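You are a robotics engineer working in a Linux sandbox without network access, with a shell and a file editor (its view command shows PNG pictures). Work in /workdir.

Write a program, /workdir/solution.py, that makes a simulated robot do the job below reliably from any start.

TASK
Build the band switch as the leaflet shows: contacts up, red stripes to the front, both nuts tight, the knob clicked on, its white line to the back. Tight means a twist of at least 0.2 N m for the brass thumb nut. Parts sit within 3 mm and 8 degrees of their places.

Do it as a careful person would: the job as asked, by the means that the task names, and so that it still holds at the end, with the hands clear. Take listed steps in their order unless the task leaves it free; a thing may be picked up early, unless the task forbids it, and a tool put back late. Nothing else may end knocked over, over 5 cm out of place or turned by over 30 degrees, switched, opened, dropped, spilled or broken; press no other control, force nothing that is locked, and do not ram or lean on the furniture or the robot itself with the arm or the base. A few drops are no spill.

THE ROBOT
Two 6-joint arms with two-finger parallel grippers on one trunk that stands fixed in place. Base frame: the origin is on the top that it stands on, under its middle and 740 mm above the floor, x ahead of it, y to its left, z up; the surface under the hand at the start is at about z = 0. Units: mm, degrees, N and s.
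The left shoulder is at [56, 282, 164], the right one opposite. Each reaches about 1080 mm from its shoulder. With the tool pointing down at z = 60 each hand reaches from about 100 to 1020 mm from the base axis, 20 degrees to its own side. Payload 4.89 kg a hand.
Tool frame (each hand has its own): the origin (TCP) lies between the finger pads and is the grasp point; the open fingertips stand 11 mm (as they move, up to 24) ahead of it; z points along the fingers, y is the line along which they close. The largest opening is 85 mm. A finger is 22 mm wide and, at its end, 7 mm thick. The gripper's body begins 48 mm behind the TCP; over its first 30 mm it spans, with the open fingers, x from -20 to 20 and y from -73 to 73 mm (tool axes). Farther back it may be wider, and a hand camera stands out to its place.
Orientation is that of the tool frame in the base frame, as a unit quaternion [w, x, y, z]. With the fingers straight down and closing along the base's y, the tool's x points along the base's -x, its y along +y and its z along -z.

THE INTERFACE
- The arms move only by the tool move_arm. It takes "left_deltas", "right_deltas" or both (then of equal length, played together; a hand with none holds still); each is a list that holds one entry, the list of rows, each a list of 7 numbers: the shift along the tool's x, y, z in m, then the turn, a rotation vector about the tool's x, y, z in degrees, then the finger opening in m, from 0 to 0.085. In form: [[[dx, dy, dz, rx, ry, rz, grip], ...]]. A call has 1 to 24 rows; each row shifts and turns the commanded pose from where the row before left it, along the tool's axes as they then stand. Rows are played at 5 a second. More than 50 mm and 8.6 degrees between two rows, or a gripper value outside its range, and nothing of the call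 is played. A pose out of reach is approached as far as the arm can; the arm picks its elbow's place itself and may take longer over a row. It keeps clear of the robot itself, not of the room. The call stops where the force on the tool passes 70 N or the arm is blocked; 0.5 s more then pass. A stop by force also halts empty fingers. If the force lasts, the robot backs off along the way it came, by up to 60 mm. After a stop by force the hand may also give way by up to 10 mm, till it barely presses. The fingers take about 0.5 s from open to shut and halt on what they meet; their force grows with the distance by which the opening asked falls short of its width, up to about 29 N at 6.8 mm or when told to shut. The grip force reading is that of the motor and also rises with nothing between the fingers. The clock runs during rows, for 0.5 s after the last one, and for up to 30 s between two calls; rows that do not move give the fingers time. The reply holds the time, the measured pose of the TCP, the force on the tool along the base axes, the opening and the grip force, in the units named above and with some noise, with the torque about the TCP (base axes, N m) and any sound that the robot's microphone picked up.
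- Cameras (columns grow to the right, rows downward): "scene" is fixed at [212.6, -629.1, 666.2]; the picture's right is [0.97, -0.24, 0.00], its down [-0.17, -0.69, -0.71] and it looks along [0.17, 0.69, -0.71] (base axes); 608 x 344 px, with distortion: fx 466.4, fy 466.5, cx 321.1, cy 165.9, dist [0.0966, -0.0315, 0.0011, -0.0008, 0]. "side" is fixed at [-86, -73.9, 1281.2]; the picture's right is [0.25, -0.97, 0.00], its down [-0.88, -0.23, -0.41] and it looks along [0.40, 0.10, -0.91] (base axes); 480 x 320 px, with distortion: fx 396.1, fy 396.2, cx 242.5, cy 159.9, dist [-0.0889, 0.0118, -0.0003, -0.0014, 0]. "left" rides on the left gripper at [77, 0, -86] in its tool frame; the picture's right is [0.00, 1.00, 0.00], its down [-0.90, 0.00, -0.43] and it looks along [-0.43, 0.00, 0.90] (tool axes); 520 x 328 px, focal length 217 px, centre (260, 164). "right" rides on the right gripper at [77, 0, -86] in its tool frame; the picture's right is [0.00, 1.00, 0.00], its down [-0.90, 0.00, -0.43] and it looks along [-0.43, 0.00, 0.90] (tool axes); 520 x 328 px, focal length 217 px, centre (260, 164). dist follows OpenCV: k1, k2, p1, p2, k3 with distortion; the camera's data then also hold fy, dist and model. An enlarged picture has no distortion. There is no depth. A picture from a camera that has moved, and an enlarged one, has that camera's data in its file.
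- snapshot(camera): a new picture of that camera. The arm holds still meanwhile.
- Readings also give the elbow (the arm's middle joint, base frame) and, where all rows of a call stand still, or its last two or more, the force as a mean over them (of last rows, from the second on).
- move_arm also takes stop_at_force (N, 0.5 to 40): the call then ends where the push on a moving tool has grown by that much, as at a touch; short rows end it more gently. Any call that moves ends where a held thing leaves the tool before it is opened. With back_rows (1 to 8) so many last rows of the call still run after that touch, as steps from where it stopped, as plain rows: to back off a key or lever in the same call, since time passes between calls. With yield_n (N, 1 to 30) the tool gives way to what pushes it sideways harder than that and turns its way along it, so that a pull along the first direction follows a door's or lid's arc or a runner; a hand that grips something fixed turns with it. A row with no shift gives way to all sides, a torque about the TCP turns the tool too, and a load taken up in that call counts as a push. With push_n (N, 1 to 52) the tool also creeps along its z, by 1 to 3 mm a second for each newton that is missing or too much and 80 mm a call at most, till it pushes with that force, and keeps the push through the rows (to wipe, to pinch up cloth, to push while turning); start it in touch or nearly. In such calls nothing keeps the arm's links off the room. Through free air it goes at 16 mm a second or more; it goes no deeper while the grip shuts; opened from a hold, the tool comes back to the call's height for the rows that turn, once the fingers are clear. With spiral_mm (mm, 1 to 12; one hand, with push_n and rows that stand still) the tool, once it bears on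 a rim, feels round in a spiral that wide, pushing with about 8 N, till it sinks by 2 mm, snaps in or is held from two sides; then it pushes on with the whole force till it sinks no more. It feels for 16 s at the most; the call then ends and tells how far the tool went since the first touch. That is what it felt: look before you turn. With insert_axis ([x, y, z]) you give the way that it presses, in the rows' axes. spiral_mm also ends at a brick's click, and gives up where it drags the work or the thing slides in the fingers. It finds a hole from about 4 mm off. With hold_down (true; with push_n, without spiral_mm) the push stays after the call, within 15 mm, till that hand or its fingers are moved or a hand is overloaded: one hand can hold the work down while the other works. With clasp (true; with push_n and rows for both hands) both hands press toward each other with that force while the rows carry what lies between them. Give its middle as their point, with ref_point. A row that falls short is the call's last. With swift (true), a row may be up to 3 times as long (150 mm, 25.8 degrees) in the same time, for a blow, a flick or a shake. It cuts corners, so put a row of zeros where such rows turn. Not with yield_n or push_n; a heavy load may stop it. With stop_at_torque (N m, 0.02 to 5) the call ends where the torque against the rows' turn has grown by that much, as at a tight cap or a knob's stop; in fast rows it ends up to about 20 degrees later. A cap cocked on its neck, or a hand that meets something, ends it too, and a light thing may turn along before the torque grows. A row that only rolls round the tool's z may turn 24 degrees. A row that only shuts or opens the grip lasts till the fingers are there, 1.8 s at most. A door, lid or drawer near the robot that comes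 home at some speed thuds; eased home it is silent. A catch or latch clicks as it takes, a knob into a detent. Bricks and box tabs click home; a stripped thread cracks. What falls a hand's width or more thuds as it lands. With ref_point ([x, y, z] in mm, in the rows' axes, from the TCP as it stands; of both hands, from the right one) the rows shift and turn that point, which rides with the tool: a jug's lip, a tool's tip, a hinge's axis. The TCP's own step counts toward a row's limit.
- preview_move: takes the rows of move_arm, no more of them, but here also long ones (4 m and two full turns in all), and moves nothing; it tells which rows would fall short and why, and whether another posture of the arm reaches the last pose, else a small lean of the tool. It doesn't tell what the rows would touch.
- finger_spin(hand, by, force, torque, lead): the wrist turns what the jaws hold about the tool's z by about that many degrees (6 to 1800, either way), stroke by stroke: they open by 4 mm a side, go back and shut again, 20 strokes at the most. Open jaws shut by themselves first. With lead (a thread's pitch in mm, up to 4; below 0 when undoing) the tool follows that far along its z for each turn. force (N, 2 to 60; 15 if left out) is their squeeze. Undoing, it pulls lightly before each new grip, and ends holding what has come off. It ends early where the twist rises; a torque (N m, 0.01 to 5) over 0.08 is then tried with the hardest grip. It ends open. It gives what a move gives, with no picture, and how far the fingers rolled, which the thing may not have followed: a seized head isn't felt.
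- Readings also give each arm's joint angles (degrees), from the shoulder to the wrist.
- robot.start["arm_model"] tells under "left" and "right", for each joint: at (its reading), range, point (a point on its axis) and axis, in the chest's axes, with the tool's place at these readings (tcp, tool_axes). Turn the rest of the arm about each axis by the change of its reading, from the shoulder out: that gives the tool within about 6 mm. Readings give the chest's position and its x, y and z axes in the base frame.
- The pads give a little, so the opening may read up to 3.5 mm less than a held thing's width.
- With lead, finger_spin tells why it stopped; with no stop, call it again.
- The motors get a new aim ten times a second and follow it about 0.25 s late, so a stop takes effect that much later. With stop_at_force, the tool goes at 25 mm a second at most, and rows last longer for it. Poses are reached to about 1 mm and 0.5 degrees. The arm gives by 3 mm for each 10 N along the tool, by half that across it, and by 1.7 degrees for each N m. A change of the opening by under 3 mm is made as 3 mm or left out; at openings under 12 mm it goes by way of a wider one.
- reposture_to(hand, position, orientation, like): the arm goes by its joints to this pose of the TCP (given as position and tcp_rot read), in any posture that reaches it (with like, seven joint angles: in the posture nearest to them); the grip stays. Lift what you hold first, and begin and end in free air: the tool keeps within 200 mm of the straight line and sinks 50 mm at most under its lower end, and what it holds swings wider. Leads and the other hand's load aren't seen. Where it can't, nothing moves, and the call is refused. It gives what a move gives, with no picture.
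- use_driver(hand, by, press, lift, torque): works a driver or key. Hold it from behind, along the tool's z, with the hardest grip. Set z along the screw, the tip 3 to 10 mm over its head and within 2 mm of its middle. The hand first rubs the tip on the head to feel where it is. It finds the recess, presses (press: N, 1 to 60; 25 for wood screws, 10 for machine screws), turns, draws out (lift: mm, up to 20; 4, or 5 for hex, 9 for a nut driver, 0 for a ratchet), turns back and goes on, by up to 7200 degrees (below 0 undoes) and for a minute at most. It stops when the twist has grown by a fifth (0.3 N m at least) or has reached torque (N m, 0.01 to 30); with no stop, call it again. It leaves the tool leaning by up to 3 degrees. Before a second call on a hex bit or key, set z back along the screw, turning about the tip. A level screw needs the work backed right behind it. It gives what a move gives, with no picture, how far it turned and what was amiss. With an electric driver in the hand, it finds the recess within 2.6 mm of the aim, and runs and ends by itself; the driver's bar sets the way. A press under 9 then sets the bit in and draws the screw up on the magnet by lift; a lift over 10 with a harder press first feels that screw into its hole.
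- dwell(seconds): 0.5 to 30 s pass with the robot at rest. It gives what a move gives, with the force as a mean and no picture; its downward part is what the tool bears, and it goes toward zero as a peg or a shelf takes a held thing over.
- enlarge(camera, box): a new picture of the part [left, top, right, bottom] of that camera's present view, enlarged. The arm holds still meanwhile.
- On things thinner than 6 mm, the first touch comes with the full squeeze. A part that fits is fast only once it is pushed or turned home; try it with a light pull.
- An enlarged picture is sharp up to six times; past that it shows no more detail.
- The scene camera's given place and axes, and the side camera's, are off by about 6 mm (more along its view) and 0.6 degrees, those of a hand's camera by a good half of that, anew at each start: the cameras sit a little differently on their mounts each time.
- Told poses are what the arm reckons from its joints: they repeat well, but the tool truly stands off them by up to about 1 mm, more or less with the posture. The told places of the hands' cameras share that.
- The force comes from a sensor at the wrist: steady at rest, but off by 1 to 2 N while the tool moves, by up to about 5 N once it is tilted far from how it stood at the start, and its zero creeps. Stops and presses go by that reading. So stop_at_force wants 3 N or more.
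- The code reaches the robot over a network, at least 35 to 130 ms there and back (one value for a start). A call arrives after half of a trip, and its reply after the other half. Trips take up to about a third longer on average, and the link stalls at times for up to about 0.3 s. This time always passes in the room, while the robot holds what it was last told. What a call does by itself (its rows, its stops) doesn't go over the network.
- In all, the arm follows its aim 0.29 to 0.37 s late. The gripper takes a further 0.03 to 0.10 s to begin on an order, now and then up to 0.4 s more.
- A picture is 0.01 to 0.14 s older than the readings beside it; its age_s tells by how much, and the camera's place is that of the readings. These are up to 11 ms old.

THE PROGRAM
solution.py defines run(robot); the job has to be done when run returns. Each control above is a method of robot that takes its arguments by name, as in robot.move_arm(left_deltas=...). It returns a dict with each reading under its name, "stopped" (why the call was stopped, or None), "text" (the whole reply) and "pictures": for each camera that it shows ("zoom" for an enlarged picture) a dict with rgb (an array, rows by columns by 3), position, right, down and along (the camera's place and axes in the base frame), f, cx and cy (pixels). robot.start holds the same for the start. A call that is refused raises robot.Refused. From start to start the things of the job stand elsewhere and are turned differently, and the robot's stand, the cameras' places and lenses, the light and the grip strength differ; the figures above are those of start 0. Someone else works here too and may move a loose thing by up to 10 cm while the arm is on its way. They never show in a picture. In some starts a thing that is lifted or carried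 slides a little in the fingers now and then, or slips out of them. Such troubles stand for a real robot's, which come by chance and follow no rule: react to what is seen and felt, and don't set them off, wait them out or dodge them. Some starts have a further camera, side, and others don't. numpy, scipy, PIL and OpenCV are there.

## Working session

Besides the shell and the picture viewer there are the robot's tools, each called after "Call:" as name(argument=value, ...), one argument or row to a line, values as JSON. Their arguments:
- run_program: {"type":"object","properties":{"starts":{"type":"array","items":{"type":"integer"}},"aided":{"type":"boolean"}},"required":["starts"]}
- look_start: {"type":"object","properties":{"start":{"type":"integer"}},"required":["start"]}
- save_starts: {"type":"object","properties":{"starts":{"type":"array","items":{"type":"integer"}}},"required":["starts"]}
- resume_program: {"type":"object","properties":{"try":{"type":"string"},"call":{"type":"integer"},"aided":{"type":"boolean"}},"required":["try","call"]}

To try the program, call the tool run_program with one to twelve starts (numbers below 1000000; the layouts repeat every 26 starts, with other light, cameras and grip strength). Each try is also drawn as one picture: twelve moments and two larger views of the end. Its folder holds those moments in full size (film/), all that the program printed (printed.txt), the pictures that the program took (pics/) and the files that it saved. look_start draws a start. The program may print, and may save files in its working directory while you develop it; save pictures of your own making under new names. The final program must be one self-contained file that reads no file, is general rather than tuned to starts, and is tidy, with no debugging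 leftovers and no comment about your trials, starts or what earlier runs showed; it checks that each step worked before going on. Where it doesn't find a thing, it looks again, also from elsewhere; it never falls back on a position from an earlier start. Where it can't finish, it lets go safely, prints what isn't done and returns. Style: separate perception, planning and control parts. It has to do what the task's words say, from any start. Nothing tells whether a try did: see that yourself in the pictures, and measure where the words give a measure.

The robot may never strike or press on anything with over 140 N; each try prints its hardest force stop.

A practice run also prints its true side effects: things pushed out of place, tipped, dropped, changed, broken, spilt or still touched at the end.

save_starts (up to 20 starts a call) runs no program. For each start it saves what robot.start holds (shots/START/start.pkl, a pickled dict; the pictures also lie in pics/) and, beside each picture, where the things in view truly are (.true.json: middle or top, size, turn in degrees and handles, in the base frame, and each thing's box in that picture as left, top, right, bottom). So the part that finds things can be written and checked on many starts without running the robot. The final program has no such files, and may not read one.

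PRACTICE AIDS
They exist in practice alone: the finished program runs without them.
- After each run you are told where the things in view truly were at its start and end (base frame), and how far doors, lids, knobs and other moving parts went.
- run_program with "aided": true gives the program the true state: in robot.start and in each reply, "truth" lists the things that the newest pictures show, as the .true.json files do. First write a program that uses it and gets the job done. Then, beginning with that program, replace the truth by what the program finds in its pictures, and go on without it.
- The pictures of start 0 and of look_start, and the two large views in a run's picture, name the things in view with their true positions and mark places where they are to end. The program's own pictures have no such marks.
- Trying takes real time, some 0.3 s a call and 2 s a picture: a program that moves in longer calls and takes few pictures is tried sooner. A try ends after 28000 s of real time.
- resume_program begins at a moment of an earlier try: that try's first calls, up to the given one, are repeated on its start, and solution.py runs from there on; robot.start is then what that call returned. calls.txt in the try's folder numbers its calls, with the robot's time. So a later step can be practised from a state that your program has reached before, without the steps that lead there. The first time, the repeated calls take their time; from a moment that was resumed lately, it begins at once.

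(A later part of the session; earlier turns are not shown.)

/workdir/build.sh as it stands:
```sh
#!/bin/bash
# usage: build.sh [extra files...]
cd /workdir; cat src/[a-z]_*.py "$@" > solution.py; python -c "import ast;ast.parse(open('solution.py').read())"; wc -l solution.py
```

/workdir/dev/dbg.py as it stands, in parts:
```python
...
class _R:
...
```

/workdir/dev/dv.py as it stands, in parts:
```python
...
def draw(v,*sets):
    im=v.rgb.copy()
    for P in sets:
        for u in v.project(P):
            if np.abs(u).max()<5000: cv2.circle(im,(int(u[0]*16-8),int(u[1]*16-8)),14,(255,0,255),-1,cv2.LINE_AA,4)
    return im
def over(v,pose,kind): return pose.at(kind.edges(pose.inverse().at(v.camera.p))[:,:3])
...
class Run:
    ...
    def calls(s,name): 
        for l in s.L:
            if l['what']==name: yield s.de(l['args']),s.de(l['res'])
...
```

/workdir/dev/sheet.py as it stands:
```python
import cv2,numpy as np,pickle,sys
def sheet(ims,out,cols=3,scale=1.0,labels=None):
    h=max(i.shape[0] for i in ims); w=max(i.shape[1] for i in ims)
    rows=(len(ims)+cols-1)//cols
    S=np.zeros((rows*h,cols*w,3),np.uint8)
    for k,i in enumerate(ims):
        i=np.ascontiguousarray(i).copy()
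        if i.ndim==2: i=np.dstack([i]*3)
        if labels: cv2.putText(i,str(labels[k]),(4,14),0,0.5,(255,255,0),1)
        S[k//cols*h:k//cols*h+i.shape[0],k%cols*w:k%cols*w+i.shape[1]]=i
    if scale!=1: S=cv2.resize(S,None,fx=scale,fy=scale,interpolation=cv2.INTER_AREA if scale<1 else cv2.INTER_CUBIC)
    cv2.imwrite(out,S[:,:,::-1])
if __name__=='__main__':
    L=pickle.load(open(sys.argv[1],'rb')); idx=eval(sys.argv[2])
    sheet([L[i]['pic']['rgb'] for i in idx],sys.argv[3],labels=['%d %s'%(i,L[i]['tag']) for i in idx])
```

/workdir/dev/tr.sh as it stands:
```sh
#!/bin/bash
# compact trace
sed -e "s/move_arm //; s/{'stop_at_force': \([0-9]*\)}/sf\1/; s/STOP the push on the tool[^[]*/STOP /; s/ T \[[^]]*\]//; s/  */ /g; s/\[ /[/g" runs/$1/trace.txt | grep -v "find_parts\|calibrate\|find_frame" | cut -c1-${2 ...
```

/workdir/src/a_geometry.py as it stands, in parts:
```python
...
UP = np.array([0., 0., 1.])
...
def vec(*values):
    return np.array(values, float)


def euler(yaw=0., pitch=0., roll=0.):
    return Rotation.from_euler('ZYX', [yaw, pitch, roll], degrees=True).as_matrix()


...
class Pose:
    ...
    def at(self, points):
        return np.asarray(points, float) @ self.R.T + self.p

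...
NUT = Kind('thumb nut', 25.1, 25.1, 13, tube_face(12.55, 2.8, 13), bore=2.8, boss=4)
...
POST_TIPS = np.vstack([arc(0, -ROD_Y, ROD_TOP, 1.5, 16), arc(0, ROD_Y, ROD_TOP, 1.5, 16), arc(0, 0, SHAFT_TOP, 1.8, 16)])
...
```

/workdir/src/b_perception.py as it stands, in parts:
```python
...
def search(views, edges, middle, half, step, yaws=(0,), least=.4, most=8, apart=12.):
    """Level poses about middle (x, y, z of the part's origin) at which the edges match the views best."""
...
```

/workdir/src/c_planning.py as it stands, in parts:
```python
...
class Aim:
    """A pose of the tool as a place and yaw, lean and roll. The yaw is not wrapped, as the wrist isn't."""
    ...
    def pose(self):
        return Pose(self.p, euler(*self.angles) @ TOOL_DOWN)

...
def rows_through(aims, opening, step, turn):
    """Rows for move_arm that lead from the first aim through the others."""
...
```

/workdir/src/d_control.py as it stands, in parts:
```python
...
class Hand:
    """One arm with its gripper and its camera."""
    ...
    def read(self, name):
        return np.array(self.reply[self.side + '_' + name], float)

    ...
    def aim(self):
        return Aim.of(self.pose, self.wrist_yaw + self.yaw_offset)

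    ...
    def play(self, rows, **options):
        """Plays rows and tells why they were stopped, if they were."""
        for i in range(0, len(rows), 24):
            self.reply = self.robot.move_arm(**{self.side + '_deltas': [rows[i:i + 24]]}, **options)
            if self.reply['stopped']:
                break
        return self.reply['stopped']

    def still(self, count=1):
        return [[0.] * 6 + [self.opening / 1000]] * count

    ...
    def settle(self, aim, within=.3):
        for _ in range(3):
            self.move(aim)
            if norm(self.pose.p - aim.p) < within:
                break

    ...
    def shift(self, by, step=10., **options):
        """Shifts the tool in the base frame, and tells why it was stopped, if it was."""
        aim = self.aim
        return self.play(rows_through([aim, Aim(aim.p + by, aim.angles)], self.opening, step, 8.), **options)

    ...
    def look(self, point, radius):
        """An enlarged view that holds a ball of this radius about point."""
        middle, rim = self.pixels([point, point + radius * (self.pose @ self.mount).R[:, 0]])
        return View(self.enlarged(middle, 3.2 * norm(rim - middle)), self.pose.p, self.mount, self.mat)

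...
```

```bash
cd /workdir; cat > dev/t8.py <<'E'
import sys,re,glob
for d in sorted(glob.glob('runs/'+sys.argv[1])):
    cur=None; L=[]; after=False
    for l in open(d+'/trace.txt'):
        if ' DO ' in l: cur=l.split('DO ')[1].strip(); L=[]; after=False
        if ' held ' in l: after=True; held=l.split('shift')[1].strip()
        m=re.search(r"stop_at_force': 6\} p \[([^]]*)\] F \[([^]]*)\]",l)
        if m and after: L.append((eval(m.group(1)),eval(m.group(2)),'STOP' in l))
        if ' lower ' in l:
            if len(L)>1: print(d[5:],cur,len(L),l.split()[-1],[x[0][2] for x in L])
            L=[]; after=False
E
python dev/t8.py '01[89]*'; python dev/t8.py '020*'; ls runs/020_start111; dev/tr.sh 020_start104 150 | grep -A48 "DO thumb nut on the left"
```

```text
018_start100 short brass spacer on the right rod 2 True [73.3, 42.5]
018_start100 short brass spacer on the left rod 2 True [74.2, 41.4]
018_start100 white wafer 2 True [73.9, 58.8]
018_start100 long white spacer on the right rod 2 True [73.4, 61.1]
018_start100 long white spacer on the left rod 2 True [73.9, 60.8]
018_start100 brown wafer 2 True [69.8, 64.1]
018_start100 long white spacer on the right rod 6 True [104.9, 104.8, 104.4, 104.8, 104.8, 85.4]
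018_start101 short brass spacer on the right rod 2 True [74.2, 41.5]
018_start101 short brass spacer on the left rod 2 True [73.3, 42.3]
018_start101 white wafer 2 True [73.8, 58.1]
018_start101 long white spacer on the right rod 3 True [104.1, 104.0, 60.1]
018_start101 long white spacer on the left rod 2 True [104.5, 60.6]
018_start101 brown wafer 2 True [74.1, 68.2]
018_start101 long white spacer on the right rod 2 True [104.6, 85.4]
018_start102 short brass spacer on the right rod 3 True [104.4, 59.5, 41.9]
018_start102 short brass spacer on the left rod 2 True [74.7, 41.9]
018_start102 white wafer 2 True [73.6, 57.4]
018_start102 long white spacer on the right rod 2 True [73.5, 60.0]
018_start102 long white spacer on the left rod 2 True [74.0, 60.7]
018_start102 brown wafer 2 True [75.3, 68.6]
018_start102 long white spacer on the right rod 5 True [105.2, 105.1, 105.2, 105.2, 86.1]
018_start102 long white spacer on the left rod 4 True [103.7, 103.7, 103.4, 84.2]
018_start103 short brass spacer on the right rod 2 True [73.7, 42.2]
018_start103 short brass spacer on the left rod 2 True [73.5, 41.4]
018_start103 white wafer 2 True [74.0, 57.7]
018_start103 long white spacer on the right rod 2 True [73.8, 60.4]
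018_start103 long white spacer on the left rod 2 True [104.0, 60.3]
018_start103 brown wafer 2 True [74.0, 67.6]
018_start103 long white spacer on the right rod 3 True [104.7, 104.2, 85.5]
018_start103 knob 2 True [128.5, 115.6]
018_start104 short brass spacer on the right rod 4 True [104.6, 104.5, 59.8, 41.9]
018_start104 short brass spacer on the left rod 2 True [74.5, 42.1]
018_start104 white wafer 2 True [74.6, 58.8]
018_start104 long white spacer on the right rod 2 True [73.2, 60.8]
018_start104 long white spacer on the left rod 2 True [75.2, 61.5]
018_start104 brown wafer 2 True [74.5, 67.4]
018_start105 short brass spacer on the right rod 2 True [74.5, 42.2]
018_start105 short brass spacer on the left rod 2 True [74.1, 42.9]
018_start105 white wafer 2 True [72.9, 57.0]
018_start105 long white spacer on the right rod 2 True [74.0, 60.7]
018_start105 long white spacer on the left rod 2 True [73.7, 61.3]
018_start105 brown wafer 2 True [74.5, 67.8]
018_start106 short brass spacer on the right rod 4 True [104.2, 104.3, 58.2, 41.5]
018_start106 short brass spacer on the left rod 4 True [104.6, 104.4, 58.9, 41.8]
018_start106 white wafer 2 True [73.9, 58.3]
018_start106 long white spacer on the right rod 2 True [74.1, 60.8]
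018_start106 long white spacer on the left rod 2 True [73.7, 60.7]
018_start106 brown wafer 2 True [74.1, 68.0]
018_start106 long white spacer on the right rod 2 True [104.1, 84.7]
018_start107 short brass spacer on the right rod 2 True [71.4, 43.0]
018_start107 short brass spacer on the left rod 2 True [72.5, 42.3]
018_start107 white wafer 2 True [73.4, 57.4]
018_start107 long white spacer on the right rod 2 True [73.5, 61.3]
018_start107 long white spacer on the left rod 2 True [73.6, 60.9]
018_start107 brown wafer 2 True [72.6, 67.9]
018_start107 long white spacer on the right rod 2 True [104.3, 85.1]
018_start107 long white spacer on the left rod 2 True [104.1, 84.6]
018_start107 thumb nut on the right rod 2 True [117.1, 113.8]
018_start108 short brass spacer on the right rod 2 True [74.9, 42.0]
018_start108 short brass spacer on the left rod 2 True [74.0, 41.8]
018_start108 white wafer 2 True [74.6, 58.7]
018_start108 long white spacer on the right rod 2 True [73.2, 60.9]
018_start108 long white spacer on the left rod 2 True [74.8, 59.9]
018_start108 brown wafer 2 True [75.4, 68.5]
018_start108 long white spacer on the left rod 2 True [105.1, 85.9]
018_start109 short brass spacer on the right rod 2 True [74.1, 41.9]
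018_start109 short brass spacer on the left rod 2 True [74.9, 41.7]
018_start109 white wafer 2 True [74.7, 59.4]
018_start109 long white spacer on the right rod 2 True [103.9, 60.0]
018_start109 long white spacer on the left rod 2 True [74.6, 60.0]
018_start109 brown wafer 2 True [75.1, 68.3]
018_start109 long white spacer on the left rod 4 True [105.3, 105.1, 105.2, 85.6]
018_start110 short brass spacer on the right rod 2 True [74.7, 41.9]
018_start110 short brass spacer on the left rod 2 True [75.0, 42.2]
018_start110 white wafer 2 True [74.8, 58.7]
018_start110 long white spacer on the right rod 2 True [74.6, 61.1]
018_start110 long white spacer on the left rod 2 True [74.3, 60.5]
018_start110 brown wafer 2 True [75.7, 68.3]
018_start110 long white spacer on the left rod 2 True [105.0, 85.9]
018_start111 short brass spacer on the right rod 3 True [104.7, 59.3, 42.1]
018_start111 short brass spacer on the left rod 2 True [72.9, 41.0]
018_start111 white wafer 2 True [72.8, 57.2]
018_start111 long white spacer on the right rod 5 True [103.9, 103.5, 103.9, 103.9, 60.0]
018_start111 long white spacer on the left rod 2 True [73.5, 60.3]
018_start111 brown wafer 2 True [73.7, 67.5]
019_start112 short brass spacer on the right rod 2 True [74.4, 42.1]
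019_start112 short brass spacer on the left rod 3 True [104.1, 59.0, 41.7]
019_start112 white wafer 2 True [89.8, 57.0]
019_start112 long white spacer on the right rod 2 True [74.0, 60.7]
019_start112 long white spacer on the left rod 2 True [104.7, 60.6]
019_start112 brown wafer 2 True [74.3, 67.9]
019_start112 long white spacer on the right rod 5 True [103.8, 103.6, 103.9, 104.2, 84.7]
019_start112 long white spacer on the left rod 4 True [105.1, 104.6, 105.3, 85.8]
020_start101 short brass spacer on the right rod 2 True [73.9, 42.1]
020_start101 short brass spacer on the left rod 2 True [73.7, 42.4]
020_start101 white wafer 2 True [74.2, 58.6]
020_start101 long white spacer on the right rod 2 True [74.7, 61.1]
020_start101 long white spacer on the left rod 2 True [73.7, 61.3]
020_start101 brown wafer 2 True [74.6, 68.4]
020_start101 long white spacer on the left rod 2 True [105.3, 85.7]
020_start104 short brass spacer on the right rod 3 True [104.3, 59.6, 41.7]
020_start104 short brass spacer on the left rod 2 True [74.1, 42.3]
020_start104 white wafer 2 True [73.9, 58.5]
020_start104 long white spacer on the right rod 3 True [103.1, 103.3, 59.9]
020_start104 long white spacer on the left rod 2 True [74.5, 62.0]
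020_start104 brown wafer 2 True [88.0, 67.6]
020_start104 long white spacer on the left rod 4 True [104.9, 105.2, 105.4, 85.8]
020_start104 thumb nut on the left rod 5 False [118.3, 118.2, 118.3, 118.2, 118.1]
020_start104 thumb nut on the left rod 5 False [118.2, 118.1, 118.1, 118.3, 118.0]
020_start107 short brass spacer on the right rod 2 True [73.3, 41.8]
020_start107 short brass spacer on the left rod 2 True [72.8, 42.1]
020_start107 white wafer 2 True [74.3, 58.9]
020_start107 long white spacer on the right rod 5 True [104.7, 105.3, 104.7, 105.0, 60.9]
020_start107 long white spacer on the left rod 2 True [73.5, 59.8]
020_start107 brown wafer 2 True [74.0, 68.2]
020_start111 short brass spacer on the right rod 9 True [105.7, 105.6, 105.1, 105.5, 105.1, 105.6, 105.5, 60.3, 42.7]
020_start111 short brass spacer on the left rod 2 True [72.9, 40.6]
020_start111 white wafer 2 True [73.6, 57.9]
020_start111 long white spacer on the right rod 2 True [104.9, 60.8]
020_start111 long white spacer on the left rod 2 True [73.2, 60.8]
020_start111 brown wafer 2 True [75.3, 68.0]
020_start111 long white spacer on the right rod 14 True [104.3, 104.3, 104.1, 104.4, 104.3, 104.4, 104.5, 104.3, 104.3, 104.3, 104.3, 104.3, 104.6, 104.5]
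020_start124 short brass spacer on the right rod 2 True [73.4, 42.1]
020_start124 short brass spacer on the left rod 2 True [74.5, 41.3]
020_start124 white wafer 2 True [73.5, 57.2]
020_start124 long white spacer on the right rod 2 True [74.3, 61.6]
020_start124 long white spacer on the left rod 2 True [73.4, 61.0]
020_start124 brown wafer 2 True [75.2, 68.9]
020_start125 short brass spacer on the right rod 3 True [103.8, 59.1, 41.7]
020_start125 short brass spacer on the left rod 3 True [105.3, 60.3, 42.3]
020_start125 white wafer 2 True [73.5, 57.8]
020_start125 long white spacer on the right rod 2 True [73.7, 60.3]
020_start125 long white spacer on the left rod 2 True [105.0, 61.3]
020_start125 brown wafer 2 True [73.4, 67.0]
calls.txt
film
film.png
log.pkl
pics
printed.txt
solution.py
trace.txt
[400 708] DO thumb nut on the left rod
[401 708] choose (<right take 105 place 90 cost 0.4 lean 35>, <thumb nut [220.21 -94.02 0. ] yaw 0.0 tilt 0.0 q0.86>)
[403 710] track v78 [-0.34 0.49 0. ] -0.61
[405 713] close v79 <thumb nut [219.6 -93.2 0. ] yaw 0.0 tilt 0.0 q0.92> [-0.61 0.82 0. ]
[409 719] right sf6 p [217.3, -84.9, 28.2] F [-1.0, 0.4, 0.8] gap 40.9 0.0 
[413 724] held v80 thumb nut shift [-0.43 0.47 -0. ] turn [0. 0. -0.] q 0.84
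[418 730] right sf6 p [301.4, 97.8, 118.3] F [-0.8, 1.1, 1.4] gap 23.4 35.0 STOP stopped in row 4 (right hand): the force on the tool changed by as mu
[421 734] right sf6 p [300.6, 98.7, 118.2] F [-1.1, 0.2, 0.8] gap 23.4 34.6 STOP stopped in row 4 (right hand): the force on the tool changed by as mu
[424 737] right sf6 p [301.6, 97.7, 118.3] F [-1.2, 0.6, 1.5] gap 23.4 35.2 STOP stopped in row 4 (right hand): the force on the tool changed by as mu
[427 740] right sf6 p [302.0, 98.7, 118.2] F [-0.7, 0.9, 1.2] gap 23.4 34.9 STOP stopped in row 4 (right hand): the force on the tool changed by as mu
[430 743] right sf6 p [300.7, 98.0, 118.1] F [-1.5, 0.6, 1.5] gap 23.4 34.7 STOP stopped in row 4 (right hand): the force on the tool changed by as mu
[430 743] lower False
[432 745] held v81 thumb nut shift [0.03 -0.02 -0. ] turn [0. -0. -0.] q 0.85
[437 751] right sf6 p [301.0, 98.0, 118.2] F [-1.4, 0.2, 1.3] gap 23.4 34.6 STOP stopped in row 4 (right hand): the force on the tool changed by as mu
[440 754] right sf6 p [300.9, 99.1, 118.1] F [-1.4, 0.4, 1.4] gap 23.4 35.1 STOP stopped in row 4 (right hand): the force on the tool changed by as mu
[443 757] right sf6 p [300.6, 97.3, 118.1] F [-1.3, 0.5, 1.8] gap 23.4 34.6 STOP stopped in row 4 (right hand): the force on the tool changed by as mu
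[446 760] right sf6 p [302.2, 99.0, 118.3] F [-0.9, 0.8, 1.1] gap 23.4 35.0 STOP stopped in row 4 (right hand): the force on the tool changed by as mu
[449 763] right sf6 p [300.9, 98.2, 118.0] F [-1.5, 0.6, 0.1] gap 23.4 35.4 STOP stopped in row 4 (right hand): the force on the tool changed by as mu
[449 763] lower False
[454 776] right sf4 p [280.3, -90.0, 28.2] F [1.6, 0.1, 1.9] gap 23.4 35.1 STOP stopped in row 17 (right hand): the force on the tool changed by as mu
[469 786] choose (<right take 165 place 90 cost 1.1 lean 35>, <thumb nut [279.67 -81.9 0. ] yaw 0.0 tilt 0.0 q0.89>)
[471 793] track v84 [-0.27 0.17 0. ] 0.65
[473 796] close v85 <thumb nut [279.69 -81.43 0. ] yaw 0.0 tilt 0.0 q0.87> [0.02 0.47 0. ]
[477 802] right sf6 p [271.6, -79.0, 27.2] F [-1.2, -0.3, 0.7] gap 40.9 0.1 
[481 809] held v86 thumb nut shift [-0.42 0.11 -0. ] turn [-0. -0. -0.] q 0.94
[486 815] right sf6 p [300.9, 98.9, 113.1] F [-1.3, 0.4, 0.5] gap 25.2 35.0 STOP stopped in row 5 (right hand): the force on the tool changed by as mu
[486 815] lower True
[490 818] sits v87 thumb nut on the left rod 85.6 True
[495 826] right sf6 p [300.6, 90.1, 111.7] F [0.4, 0.8, 0.2] gap 37.1 0.1 
[496 890] finger_spin right {'hand': 'right', 'by': 1800, 'force': 15, 'torque': 0.3, 'lead': 0.8} p [300.4, 90.3, 108.6] F [0.3, 0.4, 0.1] gap 37.4 0
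[497 951] finger_spin right {'hand': 'right', 'by': 1800, 'force': 15, 'torque': 0.3, 'lead': 0.8} p [300.4, 89.2, 105.7] F [0.0, 0.7, -0.5] gap 37.4 
[498 983] finger_spin right {'hand': 'right', 'by': 1800, 'force': 15, 'torque': 0.3, 'lead': 0.8} p [300.7, 90.1, 105.1] F [-0.1, 0.3, -0.8] gap 35.7
[499 985] tighten True
[510 1000] ROLL 34.9 0.1 0.12 0.15 0.13 0.2 0.21 0.19 0.22
[512 1012] finger_spin right {'hand': 'right', 'by': 120, 'force': 15, 'torque': 0.35, 'lead': 0.8} p [301.1, 90.8, 105.3] F [0.3, 0.7, -0.5] gap 35.7
[512 1012] TRY 0.35 time: 1012.3|left_position: [499.8, 327.8, 452.8]|left_tcp_rot: [-0.001, 0.001, 1.0, 0.003]|left_contact_force: [0.1, 0.8, -0.1]|l
[513 1024] finger_spin right {'hand': 'right', 'by': 120, 'force': 15, 'torque': 0.45, 'lead': 0.8} p [301.2, 90.5, 105.1] F [0.0, 0.6, -0.2] gap 35.7
[513 1024] TRY 0.45 time: 1024.0|left_position: [499.8, 327.8, 452.8]|left_tcp_rot: [-0.001, 0.001, 1.0, 0.003]|left_contact_force: [0.2, 0.8, -0.4]|l
[514 1033] finger_spin right {'hand': 'right', 'by': 120, 'force': 15, 'torque': 0.6, 'lead': 0.8} p [301.0, 89.6, 105.7] F [0.0, 0.6, -0.4] gap 36.0 
[514 1033] TRY 0.6 time: 1032.6|left_position: [499.8, 327.8, 452.8]|left_tcp_rot: [-0.001, 0.001, 1.0, 0.003]|left_contact_force: [0.0, 0.9, -0.1]|le
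[515 1053] finger_spin right {'hand': 'right', 'by': 120, 'force': 15, 'torque': 0.8, 'lead': 0.8} p [300.6, 89.5, 105.5] F [0.2, 1.0, -0.8] gap 38.1 
[515 1053] TRY 0.8 time: 1053.4|left_position: [499.8, 327.8, 452.8]|left_tcp_rot: [-0.001, 0.001, 1.0, 0.003]|left_contact_force: [-0.1, 0.8, 0.0]|le
[516 1075] finger_spin right {'hand': 'right', 'by': 120, 'force': 15, 'torque': 1.2, 'lead': 0.8} p [300.7, 89.6, 105.6] F [0.4, 0.9, -0.6] gap 38.5 
[516 1075] TRY 1.2 time: 1074.6|left_position: [499.8, 327.8, 452.8]|left_tcp_rot: [-0.001, 0.001, 1.0, 0.003]|left_contact_force: [-0.2, 1.0, 0.0]|le
[520 1079] sits v88 thumb nut on the left rod 81 True
[520 1079] DO knob
[521 1079] choose (<right take 73 place 90 cost 0.8 lean 35>, <knob [222.24 -163.94 0. ] yaw -16.9 tilt 0.0 q0.71>)
[524 1086] track v89 [-0.41 -0.06 0. ] -0.56
[526 1089] close v90 <knob [222.19 -162.65 0. ] yaw -13.7 tilt 0.0 q0.68> [-0.05 1.29 0. ]Traceback (most recent call last):
  File "/workdir/dev/t8.py", line 6, in <module>
    if ' held ' in l: after=True; held=l.split('shift')[1].strip()
                                       ~~~~~~~~~~~~~~~~^^^
IndexError: list index out of range
```

```bash
cd /workdir; sed -n 305,314p runs/020_start111/calls.txt | cut -c1-200; sed -n 414,420p runs/020_start104/calls.txt | cut -c1-200
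cat > dev/x_spiral.py <<'E'

def run(robot):
    robot=_R(robot)
    hand=Hand(robot,'right'); hand.opening=0
    axis=[float(v) for v in hand.pose.R.T@-UP]
    print(hand.pose.p)
    hand.play(hand.still(2),push_n=8,spiral_mm=3,insert_axis=axis)
    print(hand.pose.p, hand.reply['time'],hand.reply['stopped'],hand.reply['text'][-900:], [k for k in hand.reply if not k.startswith(('left','right'))])
    hand.look(hand.pose.at((0,0,20)),25)
E
./build.sh dev/dbg.py dev/x_spiral.py
```

```text
305 417.3 s enlarge
306 418.5 s move_arm
307 419.6 s move_arm
308 420.7 s move_arm
309 421.6 s move_arm
310 424.5 s move_arm
311 425.4 s move_arm
312 426.3 s move_arm
313 427.7 s move_arm
314 428.6 s move_arm
414 725.6 s move_arm
415 726.7 s move_arm
416 727.8 s move_arm
417 728.7 s move_arm
418 730.2 s move_arm
419 731.2 s move_arm
420 732.1 s move_arm
1265 solution.py
```

Call:
resume_program(
  try="020_start111",
  call=310,
  aided=true,
)

```text
start 111: the program crashed; ended at 430 s after 1 calls; force stops 0; side effects: band spacerr is still touched; picture: runs/021_start111/film.png
truly, at the start (base frame, mm): white wafer middle [251.0, 261.0, 21.0], turned -104.0 degrees; brown wafer middle [166.0, 283.0, 21.0], turned -104.0 degrees; blue dial plate middle [337.0, 239.0, 20.0], turned -104.0 degrees; long white spacer middle [423.0, -114.0, 18.0], turned -91.0 degrees; short brass spacer middle [422.0, -164.0, 15.0], turned -91.0 degrees; long white spacer middle [421.0, -214.0, 18.0], turned -91.0 degrees; long white spacer middle [368.0, -113.0, 18.0], turned -91.0 degrees; short brass spacer middle [367.0, -163.0, 15.0], turned -91.0 degrees; long white spacer middle [367.0, -213.0, 18.0], turned -91.0 degrees; brass thumb nut middle [203.0, -24.0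, 7.0], turned -118.0 degrees; brass thumb nut middle [265.0, -106.0, 7.0], turned -120.0 degrees; pointer knob middle [284.0, -169.0, 11.0], turned -98.0 degrees; leaflet middle [624.0, 52.0, 133.0], turned -90.0 degrees; peg board middle [395.0, -163.0, 9.0], turned -91.0 degrees; switch part carton middle [670.0, 520.0, 35.0], turned -85.0 degrees; switch frame middle [300.0, 50.0, 55.0], turned -90.0 degrees
truly, at the end (base frame, mm): brown wafer middle [301.0, 49.0, 55.0], turned -90.0 degrees; blue dial plate middle [337.0, 239.0, 20.0], turned -104.0 degrees; long white spacer middle [422.0, -214.0, 18.0], turned -91.0 degrees; long white spacer middle [301.0, 10.0, 68.0], turned -90.0 degrees; brass thumb nut middle [203.0, -24.0, 7.0], turned -118.0 degrees; brass thumb nut middle [265.0, -106.0, 7.0], turned -120.0 degrees; pointer knob middle [284.0, -169.0, 11.0], turned -98.0 degrees; switch frame middle [301.0, 50.0, 55.0], turned -90.0 degrees; peg board middle [395.0, -163.0, 9.0], turned -91.0 degrees; wafer rest middle [251.0, 261.0, 9.0], turned -104.0 degrees; leaflet middle [624.0, 52.0, 133.0], turned -90.0 degrees
[299.5   2.2 104.1]
[300.2   1.9  85.1] 429.4 stopped in row 2 (right hand): it sank and bears again, or is held from two sides; the commanded pose is now the measured one _mean force: [-0.85, -0.37, -0.49]
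left_ft_torque: [0.0, -0.14, 0.01]
left_finger_gap: 72.4
left_gripper_force: 0.1
left_joint angles: [-5.9, -6.8, 0.0, 81.2, 74.6, 89.9, -5.9]
left_elbow: [10.0, 408.0, 586.1]
right_position: [300.2, 1.9, 85.1]
right_tcp_rot: [-0.214, 0.669, 0.678, 0.216]
right_contact_force: [2.4, 0.0, 2.1]
right_mean force: [1.81, -0.33, 6.58]
right_ft_torque: [-0.11, 0.26, 0.17]
right_finger_gap: 14.0
right_gripper_force: 35.0
right_joint angles: [28.3, 6.5, 0.0, 142.4, 167.4, 59.3, 122.6]
right_elbow: [98.8, -390.9, 585.8]
right joints allow a turn about the tool's z of: [50.0, -290.0]
the right tool went since the first touch: [0.6, -0.5, -19.0]
chest position: [0.1, -0.1, 163.9]
chest axes: [[1.0, 0.0, 0.0], [0.0, 1.0, 0.0], [0.0, 0.0, 1.0]]
stopped in row 2 (right hand): it sank and bears again, or is held from two sides; the commanded pose is now the measured one ['stopped', 'text', 'time', 'the right tool went since the first touch', 'chest position', 'chest axes', 'stopped in row 2 (right hand)', 'truth', 'pictures']
Traceback (most recent call last):
  File "solution.py", line 1265, in run
    hand.look(hand.pose.at((0,0,20)),25)
    ~~~~~~~~~^^^^^^^^^^^^^^^^^^^^^^^^^^^
  File "solution.py", line 864, in look
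    middle, rim = self.pixels([point, point + radius * (self.pose @ self.mount).R[:, 0]])
                  ~~~~~~~~~~~^^^^^^^^^^^^^^^^^^^^^^^^^^^^^^^^^^^^^^^^^^^^^^^^^^^^^^^^^^^^
  File "solution.py", line 851, in pixels
    lens = self.robot.start['pictures'][self.side]
           ~~~~~~~~~~~~~~~~~~~~~~~~~~~~^^^^^^^^^^^
KeyError: 'right'
```

```bash
cd /workdir; sed -i '$d' dev/x_spiral.py; sed -i "s/hand.reply\['text'\]\[-900:\], \[k for.*/hand.reply.get('the right tool went since the first touch'), hand.read('contact_force'),hand.gap)/" dev/x_spiral.py; cat dev/x_spiral.py; ./build.sh dev/dbg.py dev/x_spiral.py
```

```text
def run(robot):
    robot=_R(robot)
    hand=Hand(robot,'right'); hand.opening=0
    axis=[float(v) for v in hand.pose.R.T@-UP]
    print(hand.pose.p)
    hand.play(hand.still(2),push_n=8,spiral_mm=3,insert_axis=axis)
    print(hand.pose.p, hand.reply['time'],hand.reply['stopped'],hand.reply.get('the right tool went since the first touch'), hand.read('contact_force'),hand.gap)
1264 solution.py
```

Call:
resume_program(
  try="020_start104",
  call=418,
  aided=true,
)

```text
start 104: the program ran to its end; ended at 748 s after 1 calls; force stops 0; side effects: band nut r is still touched; picture: runs/022_start104/film.png
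truly, at the start (base frame, mm): white wafer middle [337.0, 236.0, 21.0], turned -72.0 degrees; brown wafer middle [253.0, 209.0, 21.0], turned -72.0 degrees; blue dial plate middle [421.0, 262.0, 20.0], turned -72.0 degrees; long white spacer middle [428.0, -124.0, 18.0], turned -74.0 degrees; short brass spacer middle [441.0, -172.0, 15.0], turned -74.0 degrees; long white spacer middle [454.0, -220.0, 18.0], turned -74.0 degrees; long white spacer middle [375.0, -139.0, 18.0], turned -74.0 degrees; short brass spacer middle [388.0, -187.0, 15.0], turned -74.0 degrees; long white spacer middle [401.0, -235.0, 18.0], turned -74.0 degrees; brass thumb nut middle [408.0, -52.0, 7.0], turned -73.0 degrees; brass thumb nut middle [220.0, -93.0, 7.0], turned -88.0 degrees; pointer knob middle [222.0, -163.0, 11.0], turned -104.0 degrees; peg board middle [414.0, -180.0, 9.0], turned -74.0 degrees; leaflet middle [634.0, 50.0, 133.0], turned -90.0 degrees; wafer rest middle [337.0, 236.0, 9.0], turned -72.0 degrees; switch frame middle [300.0, 50.0, 55.0], turned -90.0 degrees
truly, at the end (base frame, mm): white wafer middle [301.0, 51.0, 32.0], turned -90.0 degrees; brown wafer middle [300.0, 51.0, 57.0], turned -90.0 degrees; blue dial plate middle [301.0, 52.0, 81.0], turned -90.0 degrees; long white spacer middle [301.0, 12.0, 70.0], turned -66.0 degrees; short brass spacer middle [300.0, 10.0, 23.0], turned -68.0 degrees; long white spacer middle [301.0, 11.0, 45.0], turned -68.0 degrees; long white spacer middle [300.0, 91.0, 43.0], turned -68.0 degrees; short brass spacer middle [300.0, 91.0, 21.0], turned -70.0 degrees; long white spacer middle [301.0, 92.0, 68.0], turned -66.0 degrees; brass thumb nut middle [301.0, 12.0, 89.0], turned -118.0 degrees; brass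 thumb nut middle [301.0, 92.0, 92.0], turned -115.0 degrees; pointer knob middle [222.0, -163.0, 11.0], turned -104.0 degrees; switch frame middle [300.0, 52.0, 56.0], turned -90.0 degrees; wafer rest middle [337.0, 236.0, 9.0], turned -72.0 degrees; peg board middle [415.0, -179.0, 9.0], turned -74.0 degrees; leaflet middle [634.0, 50.0, 133.0], turned -90.0 degrees
[301.7  97.8 118.5]
[301.2 100.9 112.7] 747.6 None [-0.3, 3.3, -5.3] [-5.4 -4.9  9.9] 23.4
```

```bash
cd /workdir; cat > dev/t9.py <<'E'
exec(open('dev/dv.py').read())
R=Run('runs/020_start104')
ims=[]
for a,r in R.calls('held_pose'):
    v=a[0]
    if v.id in (80,81,86):
        m=v.tool@r[0]
        print(v.id,'est middle',m.at((0,0,6.5)),[ (t['name'],t['centre'],{k:t[k] for k in t if k not in('name','centre','box','size')}) for t in v.truth if 'nut' in t['name'] or 'frame' in t['name']])
        ims+=[v.rgb,draw(v,over(v,m,NUT))]
for a,r in R.calls('track_frame'):
    v=a[0]
    if v.id in (78,84):
        print(v.id,r.p,r.yaw,r.at((0,40,90)),[(t['centre'],t.get('turn')) for t in v.truth if 'frame' in t['name']])
        ims.append(draw(v,r.at(POST_TIPS[:,:3])))
import inspect; print(inspect.getsource(sheet))
cv2.imwrite('pics/t9.png',np.vstack([np.hstack([cv2.resize(i,(600,378)) for i in ims[k:k+2]]) for k in (0,2,4,6)])[...,::-1])
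E
PYTHONPATH=$PYTHONPATH:dev python dev/t9.py
```

```text
80 est middle [300.38  91.02 106.89] [('brass thumb nut', [300.0, 10.0, 87.0], {'yaw': -118.0, 'tilt': 0, 'foot_top_z': [81.0, 94.0]}), ('brass thumb nut', [301.0, 91.0, 106.0], {'yaw': -113.0, 'tilt': 1, 'foot_top_z': [99.0, 113.0]}), ('switch frame', [300.0, 50.0, 55.0], {'yaw': -89.0, 'tilt': 0, 'foot_top_z': [6.0, 103.0]})]
81 est middle [300.42  90.   106.29] [('brass thumb nut', [300.0, 10.0, 87.0], {'yaw': -118.0, 'tilt': 0, 'foot_top_z': [81.0, 94.0]}), ('brass thumb nut', [301.0, 89.0, 106.0], {'yaw': -113.0, 'tilt': 1, 'foot_top_z': [99.0, 112.0]}), ('switch frame', [300.0, 50.0, 55.0], {'yaw': -89.0, 'tilt': 0, 'foot_top_z': [6.0, 103.0]})]
86 est middle [300.63  90.85 107.76] [('brass thumb nut', [301.0, 10.0, 87.0], {'yaw': -118.0, 'tilt': 0, 'foot_top_z': [81.0, 94.0]}), ('brass thumb nut', [301.0, 90.0, 108.0], {'yaw': -8.0, 'tilt': 1, 'foot_top_z': [101.0, 114.0]}), ('switch frame', [301.0, 50.0, 55.0], {'yaw': -90.0, 'tilt': 0, 'foot_top_z': [6.0, 103.0]})]
78 [300.58  50.28   0.35] -0.40068405143029934 [300.86  90.28  90.35] [([300.0, 50.0, 55.0], None)]
84 [300.31  50.45   0.35] 0.2443873841642522 [300.14  90.45  90.35] [([301.0, 50.0, 55.0], None)]
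def sheet(ims,out,cols=3,scale=1.0,labels=None):
    h=max(i.shape[0] for i in ims); w=max(i.shape[1] for i in ims)
    rows=(len(ims)+cols-1)//cols
    S=np.zeros((rows*h,cols*w,3),np.uint8)
    for k,i in enumerate(ims):
        i=np.ascontiguousarray(i).copy()
        if i.ndim==2: i=np.dstack([i]*3)
        if labels: cv2.putText(i,str(labels[k]),(4,14),0,0.5,(255,255,0),1)
        S[k//cols*h:k//cols*h+i.shape[0],k%cols*w:k%cols*w+i.shape[1]]=i
    if scale!=1: S=cv2.resize(S,None,fx=scale,fy=scale,interpolation=cv2.INTER_AREA if scale<1 else cv2.INTER_CUBIC)
    cv2.imwrite(out,S[:,:,::-1])
```

View /workdir/pics/t9.png

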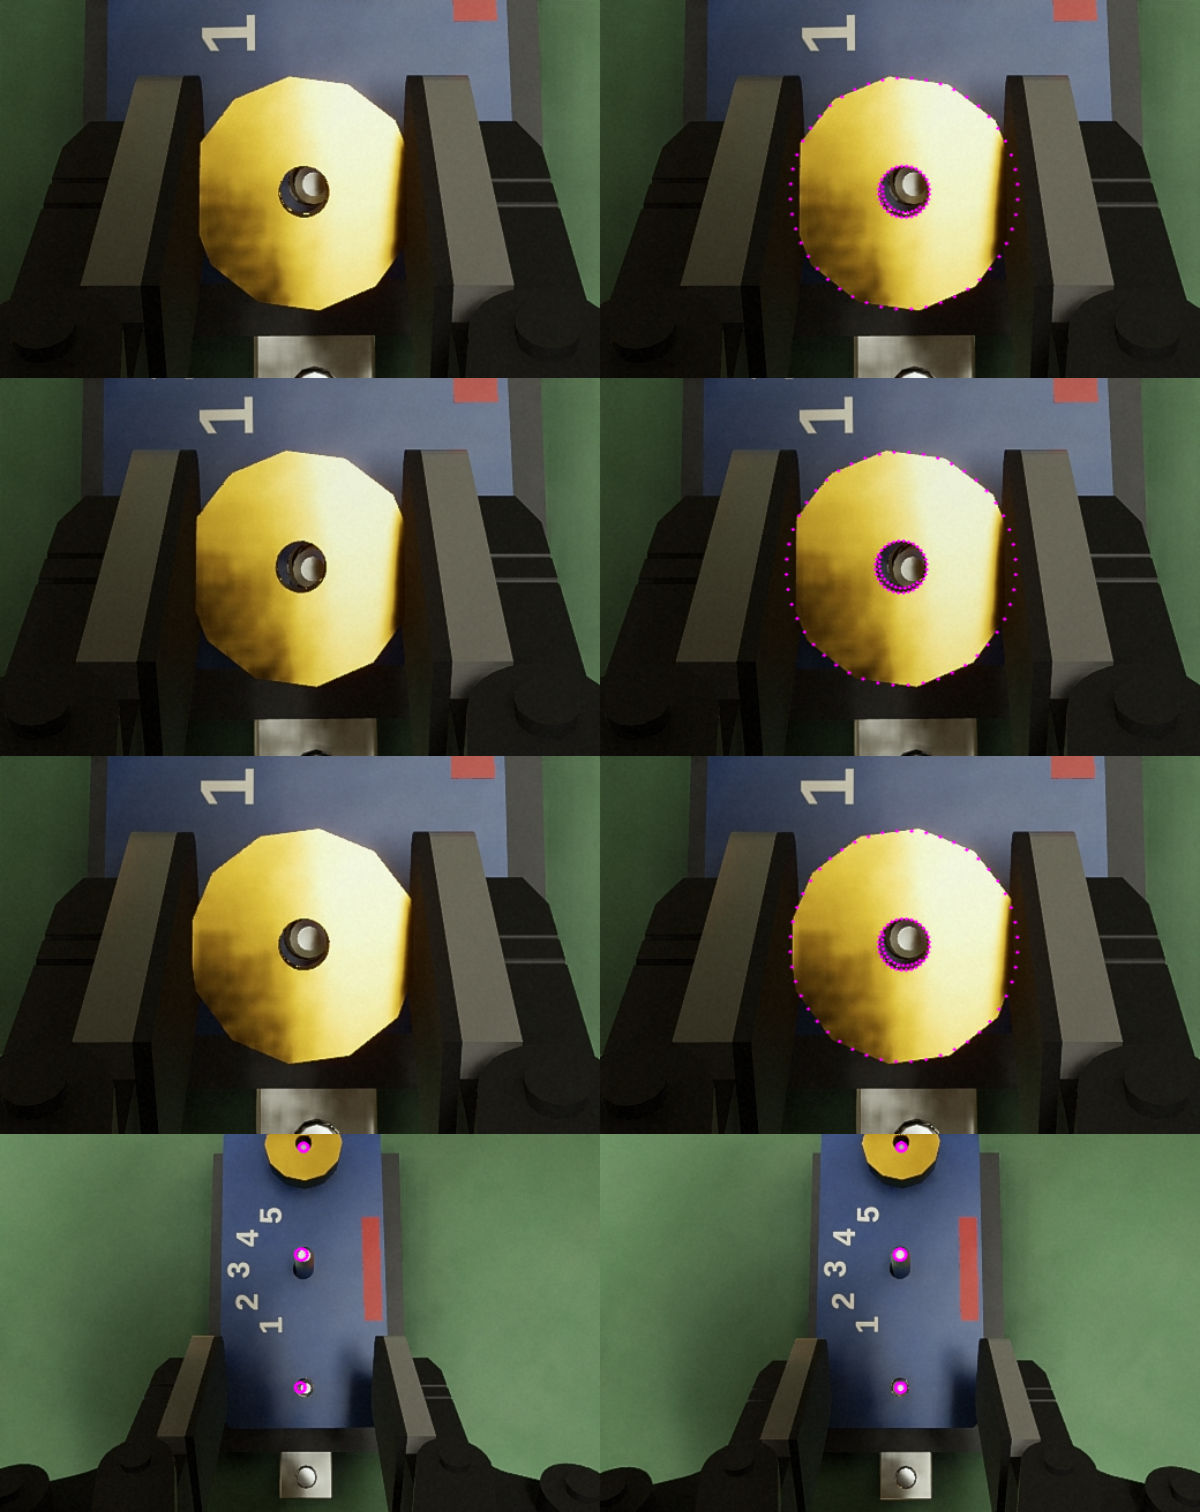

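```bash
cd /workdir; cat > dev/x_rub.py <<'E'

def rub(hand,radius,press,phase,n=22):
    a=hand.aim; t=np.arange(1,n+1)/n
    offs=[euler(phase+60*k)@vec(radius*min(1,1.25*s) if k<n-1 else 0,0,0)-press*UP*min(1,.4+s) for k,s in enumerate(t)]
    return hand.play(rows_through([a]+[Aim(a.p+o,a.angles) for o in offs],0,10,8),stop_at_force=9)
def run(robot):
    robot=_R(robot)
    hand=Hand(robot,'right'); hand.opening=0
    nut=hand.gap>20
    centre=Aim(vec(299.8,98.7,121.5) if nut else vec(300.0,1.8,120),hand.aim.angles)
    goal=113 if nut else 98
    axis=[float(v) for v in hand.pose.R.T@-UP]
    for mode in 'ABC':
        rng=np.random.default_rng(1); out=[]
        for trial in range(14):
            err=np.r_[rng.normal(0,.7,2),0]
            hand.shift((centre.p[2]-hand.pose.p[2])*UP,4.)
            hand.settle(Aim(centre.p+err,centre.angles))
            zs=[]; t0=hand.reply['time']; fm=0
            for count in range(12):
                if mode=='A':
                    hand.shift((centre.p+err-hand.pose.p+euler(137.5*count)@vec(.45*np.sqrt(count),0,0))*(1,1,0))
                hand.shift((goal-1.5-hand.pose.p[2])*UP,2.,stop_at_force=6)
                zs.append(round(hand.pose.p[2]))
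                if hand.pose.p[2]<goal+2.2: break
                if mode=='A': hand.shift(1.5*UP)
                else:
                    hand.shift((centre.p+err-hand.pose.p)*(1,1,0))
                    rub(hand,min(1+.4*count,2.4),.8 if mode=='B' else 1.4,137.5*count)
            print(mode,err[:2],zs,'%.0fs'%(hand.reply['time']-t0),hand.pose.p[:2]-centre.p[:2],hand.read('contact_force'))
E
./build.sh dev/dbg.py dev/x_rub.py
```

```text
1286 solution.py
```

Call:
resume_program(
  try="020_start104",
  call=418,
  aided=true,
)

```text
start 104: the program ran to its end; ended at 1150 s after 293 calls; force stops 0; side effects: band nut r is still touched; picture: runs/023_start104/film.png
truly, at the start (base frame, mm): white wafer middle [337.0, 236.0, 21.0], turned -72.0 degrees; brown wafer middle [253.0, 209.0, 21.0], turned -72.0 degrees; blue dial plate middle [421.0, 262.0, 20.0], turned -72.0 degrees; long white spacer middle [428.0, -124.0, 18.0], turned -74.0 degrees; short brass spacer middle [441.0, -172.0, 15.0], turned -74.0 degrees; long white spacer middle [454.0, -220.0, 18.0], turned -74.0 degrees; long white spacer middle [375.0, -139.0, 18.0], turned -74.0 degrees; short brass spacer middle [388.0, -187.0, 15.0], turned -74.0 degrees; long white spacer middle [401.0, -235.0, 18.0], turned -74.0 degrees; brass thumb nut middle [408.0, -52.0, 7.0], turned -73.0 degrees; brass thumb nut middle [220.0, -93.0, 7.0], turned -88.0 degrees; pointer knob middle [222.0, -163.0, 11.0], turned -104.0 degrees; peg board middle [414.0, -180.0, 9.0], turned -74.0 degrees; leaflet middle [634.0, 50.0, 133.0], turned -90.0 degrees; wafer rest middle [337.0, 236.0, 9.0], turned -72.0 degrees; switch frame middle [300.0, 50.0, 55.0], turned -90.0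 degrees
truly, at the end (base frame, mm): white wafer middle [300.0, 50.0, 30.0], turned -90.0 degrees; brown wafer middle [299.0, 50.0, 55.0], turned -90.0 degrees; blue dial plate middle [300.0, 50.0, 79.0], turned -90.0 degrees; long white spacer middle [300.0, 10.0, 68.0], turned -66.0 degrees; short brass spacer middle [300.0, 10.0, 21.0], turned -67.0 degrees; long white spacer middle [300.0, 10.0, 43.0], turned -68.0 degrees; long white spacer middle [299.0, 90.0, 43.0], turned -68.0 degrees; brass thumb nut middle [300.0, 10.0, 87.0], turned -118.0 degrees; brass thumb nut middle [299.0, 90.0, 92.0], turned -113.0 degrees; pointer knob middle [222.0, -163.0, 11.0], turned -104.0 degrees; switch frame middle [300.0, 50.0, 55.0], turned -90.0 degrees; wafer rest middle [337.0, 236.0, 9.0], turned -72.0 degrees; peg board middle [415.0, -179.0, 9.0], turned -74.0 degrees; leaflet middle [634.0, 50.0, 133.0], turned -90.0 degrees
A [0.24 0.58] [114] 3s [0.8 0.3] [-0.5  0.2  1.2]
A [ 0.23 -0.91] [114] 3s [ 0.9 -1. ] [-1.3  0.   1.1]
A [0.63 0.31] [118, 114] 6s [0.3 0.4] [-1.3  0.4  1.6]
A [-0.38  0.41] [114] 3s [-0.2  0.3] [-0.3 -0.1  6.2]
A [0.26 0.21] [114] 3s [-0.1  0.4] [-1.   0.   1.1]
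A [0.02 0.38] [114] 3s [0.1 0.3] [-1.3  0.6  1.4]
A [-0.52 -0.11] [114] 3s [-0.2  0.3] [-0.6  0.3  1. ]
A [-0.34  0.42] [114] 3s [-0.4  0.3] [-0.8  0.5  1. ]
A [ 0.03 -0.2 ] [114] 3s [ 0.3 -0.2] [-0.7  0.2  0.9]
A [-0.55 -0.18] [114] 3s [-0.3  0.4] [-0.5  0.   0.7]
A [ 0.01 -0.19] [114] 3s [-0.2  0.2] [-1.   0.   0.9]
A [0.91 0.7 ] [117, 114] 6s [0.7 0.2] [-1.5  0.1  1.1]
A [-1.9  -1.32] [118, 118, 118, 118, 118, 118, 118, 118, 114] 29s [-0.3 -0.6] [-0.3  2.   5.7]
A [-0.12 -0.3 ] [114] 3s [0.1 0.4] [-1.5  0.2  5.9]
B [0.24 0.58] [118, 114] 9s [0.  0.5] [-1.3 -0.8  0.9]
B [ 0.23 -0.91] [114] 2s [-0.3 -0.6] [-1.   0.3  0.9]
B [0.63 0.31] [114] 2s [ 0.7 -0.1] [-0.9  0.6  1.2]
B [-0.38  0.41] [114] 2s [ 0.2 -0.2] [-1.7 -0.1  1.2]
B [0.26 0.21] [114] 2s [-0.5  0.6] [-1.8  0.8  1. ]
B [0.02 0.38] [114] 2s [0.4 0.6] [-1.   0.6  1.2]
B [-0.52 -0.11] [114] 2s [-0.3  0.4] [-0.7  0.4  1. ]
B [-0.34  0.42] [114] 2s [-0.1  0.5] [-1.5  0.4  1.1]
B [ 0.03 -0.2 ] [114] 2s [-0.3 -0.7] [-1.3  0.2  1. ]
B [-0.55 -0.18] [114] 2s [-0.2  0. ] [-1.   1.1  1.4]
B [ 0.01 -0.19] [114] 2s [-0.3  0. ] [-1.5  0.5  0.6]
B [0.91 0.7 ] [118, 114] 9s [1.2 0.8] [-1.9 -1.   5.8]
B [-1.9  -1.32] [119, 118, 119, 119, 119, 119, 114] 46s [-1.1 -0.7] [-0.2  0.6  0.7]
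B [-0.12 -0.3 ] [114] 2s [ 0.1 -0.5] [-1.  -0.1  1. ]
C [0.24 0.58] [119, 114] 9s [0.5 0.1] [-0.8  0.2  1. ]
C [ 0.23 -0.91] [114] 2s [ 0.4 -0.2] [-1.  -0.1  0.8]
C [0.63 0.31] [114] 2s [0.6 0.1] [-1.1  0.3  1.1]
C [-0.38  0.41] [114] 2s [-0.2  0.2] [-1.  -0.1  1. ]
C [0.26 0.21] [114] 2s [ 0.6 -0.2] [-1.6  0.2  0.6]
C [0.02 0.38] [114] 2s [0.  0.5] [-1.2  0.2  1. ]
C [-0.52 -0.11] [114] 2s [0.2 0. ] [-1.3  0.2  1. ]
C [-0.34  0.42] [115] 2s [-0.2  0.1] [-1.1  0.6  1. ]
C [ 0.03 -0.2 ] [114] 2s [-0.2 -0.1] [-1.2  0.5  0.7]
C [-0.55 -0.18] [114] 2s [-0.2  0.4] [-0.7  0.5  0. ]
C [ 0.01 -0.19] [114] 2s [-0.2 -0.5] [-1.5  0.4  0.6]
C [0.91 0.7 ] [117, 115] 9s [1.1 0.6] [-1.5 -0.7  0.9]
C [-1.9  -1.32] [119, 119, 119, 119, 119, 114] 38s [-0.4 -1. ] [-0.8  2.5  0. ]
C [-0.12 -0.3 ] [114] 2s [-0.4  0.2] [-1.2  0.2  0.9]
```

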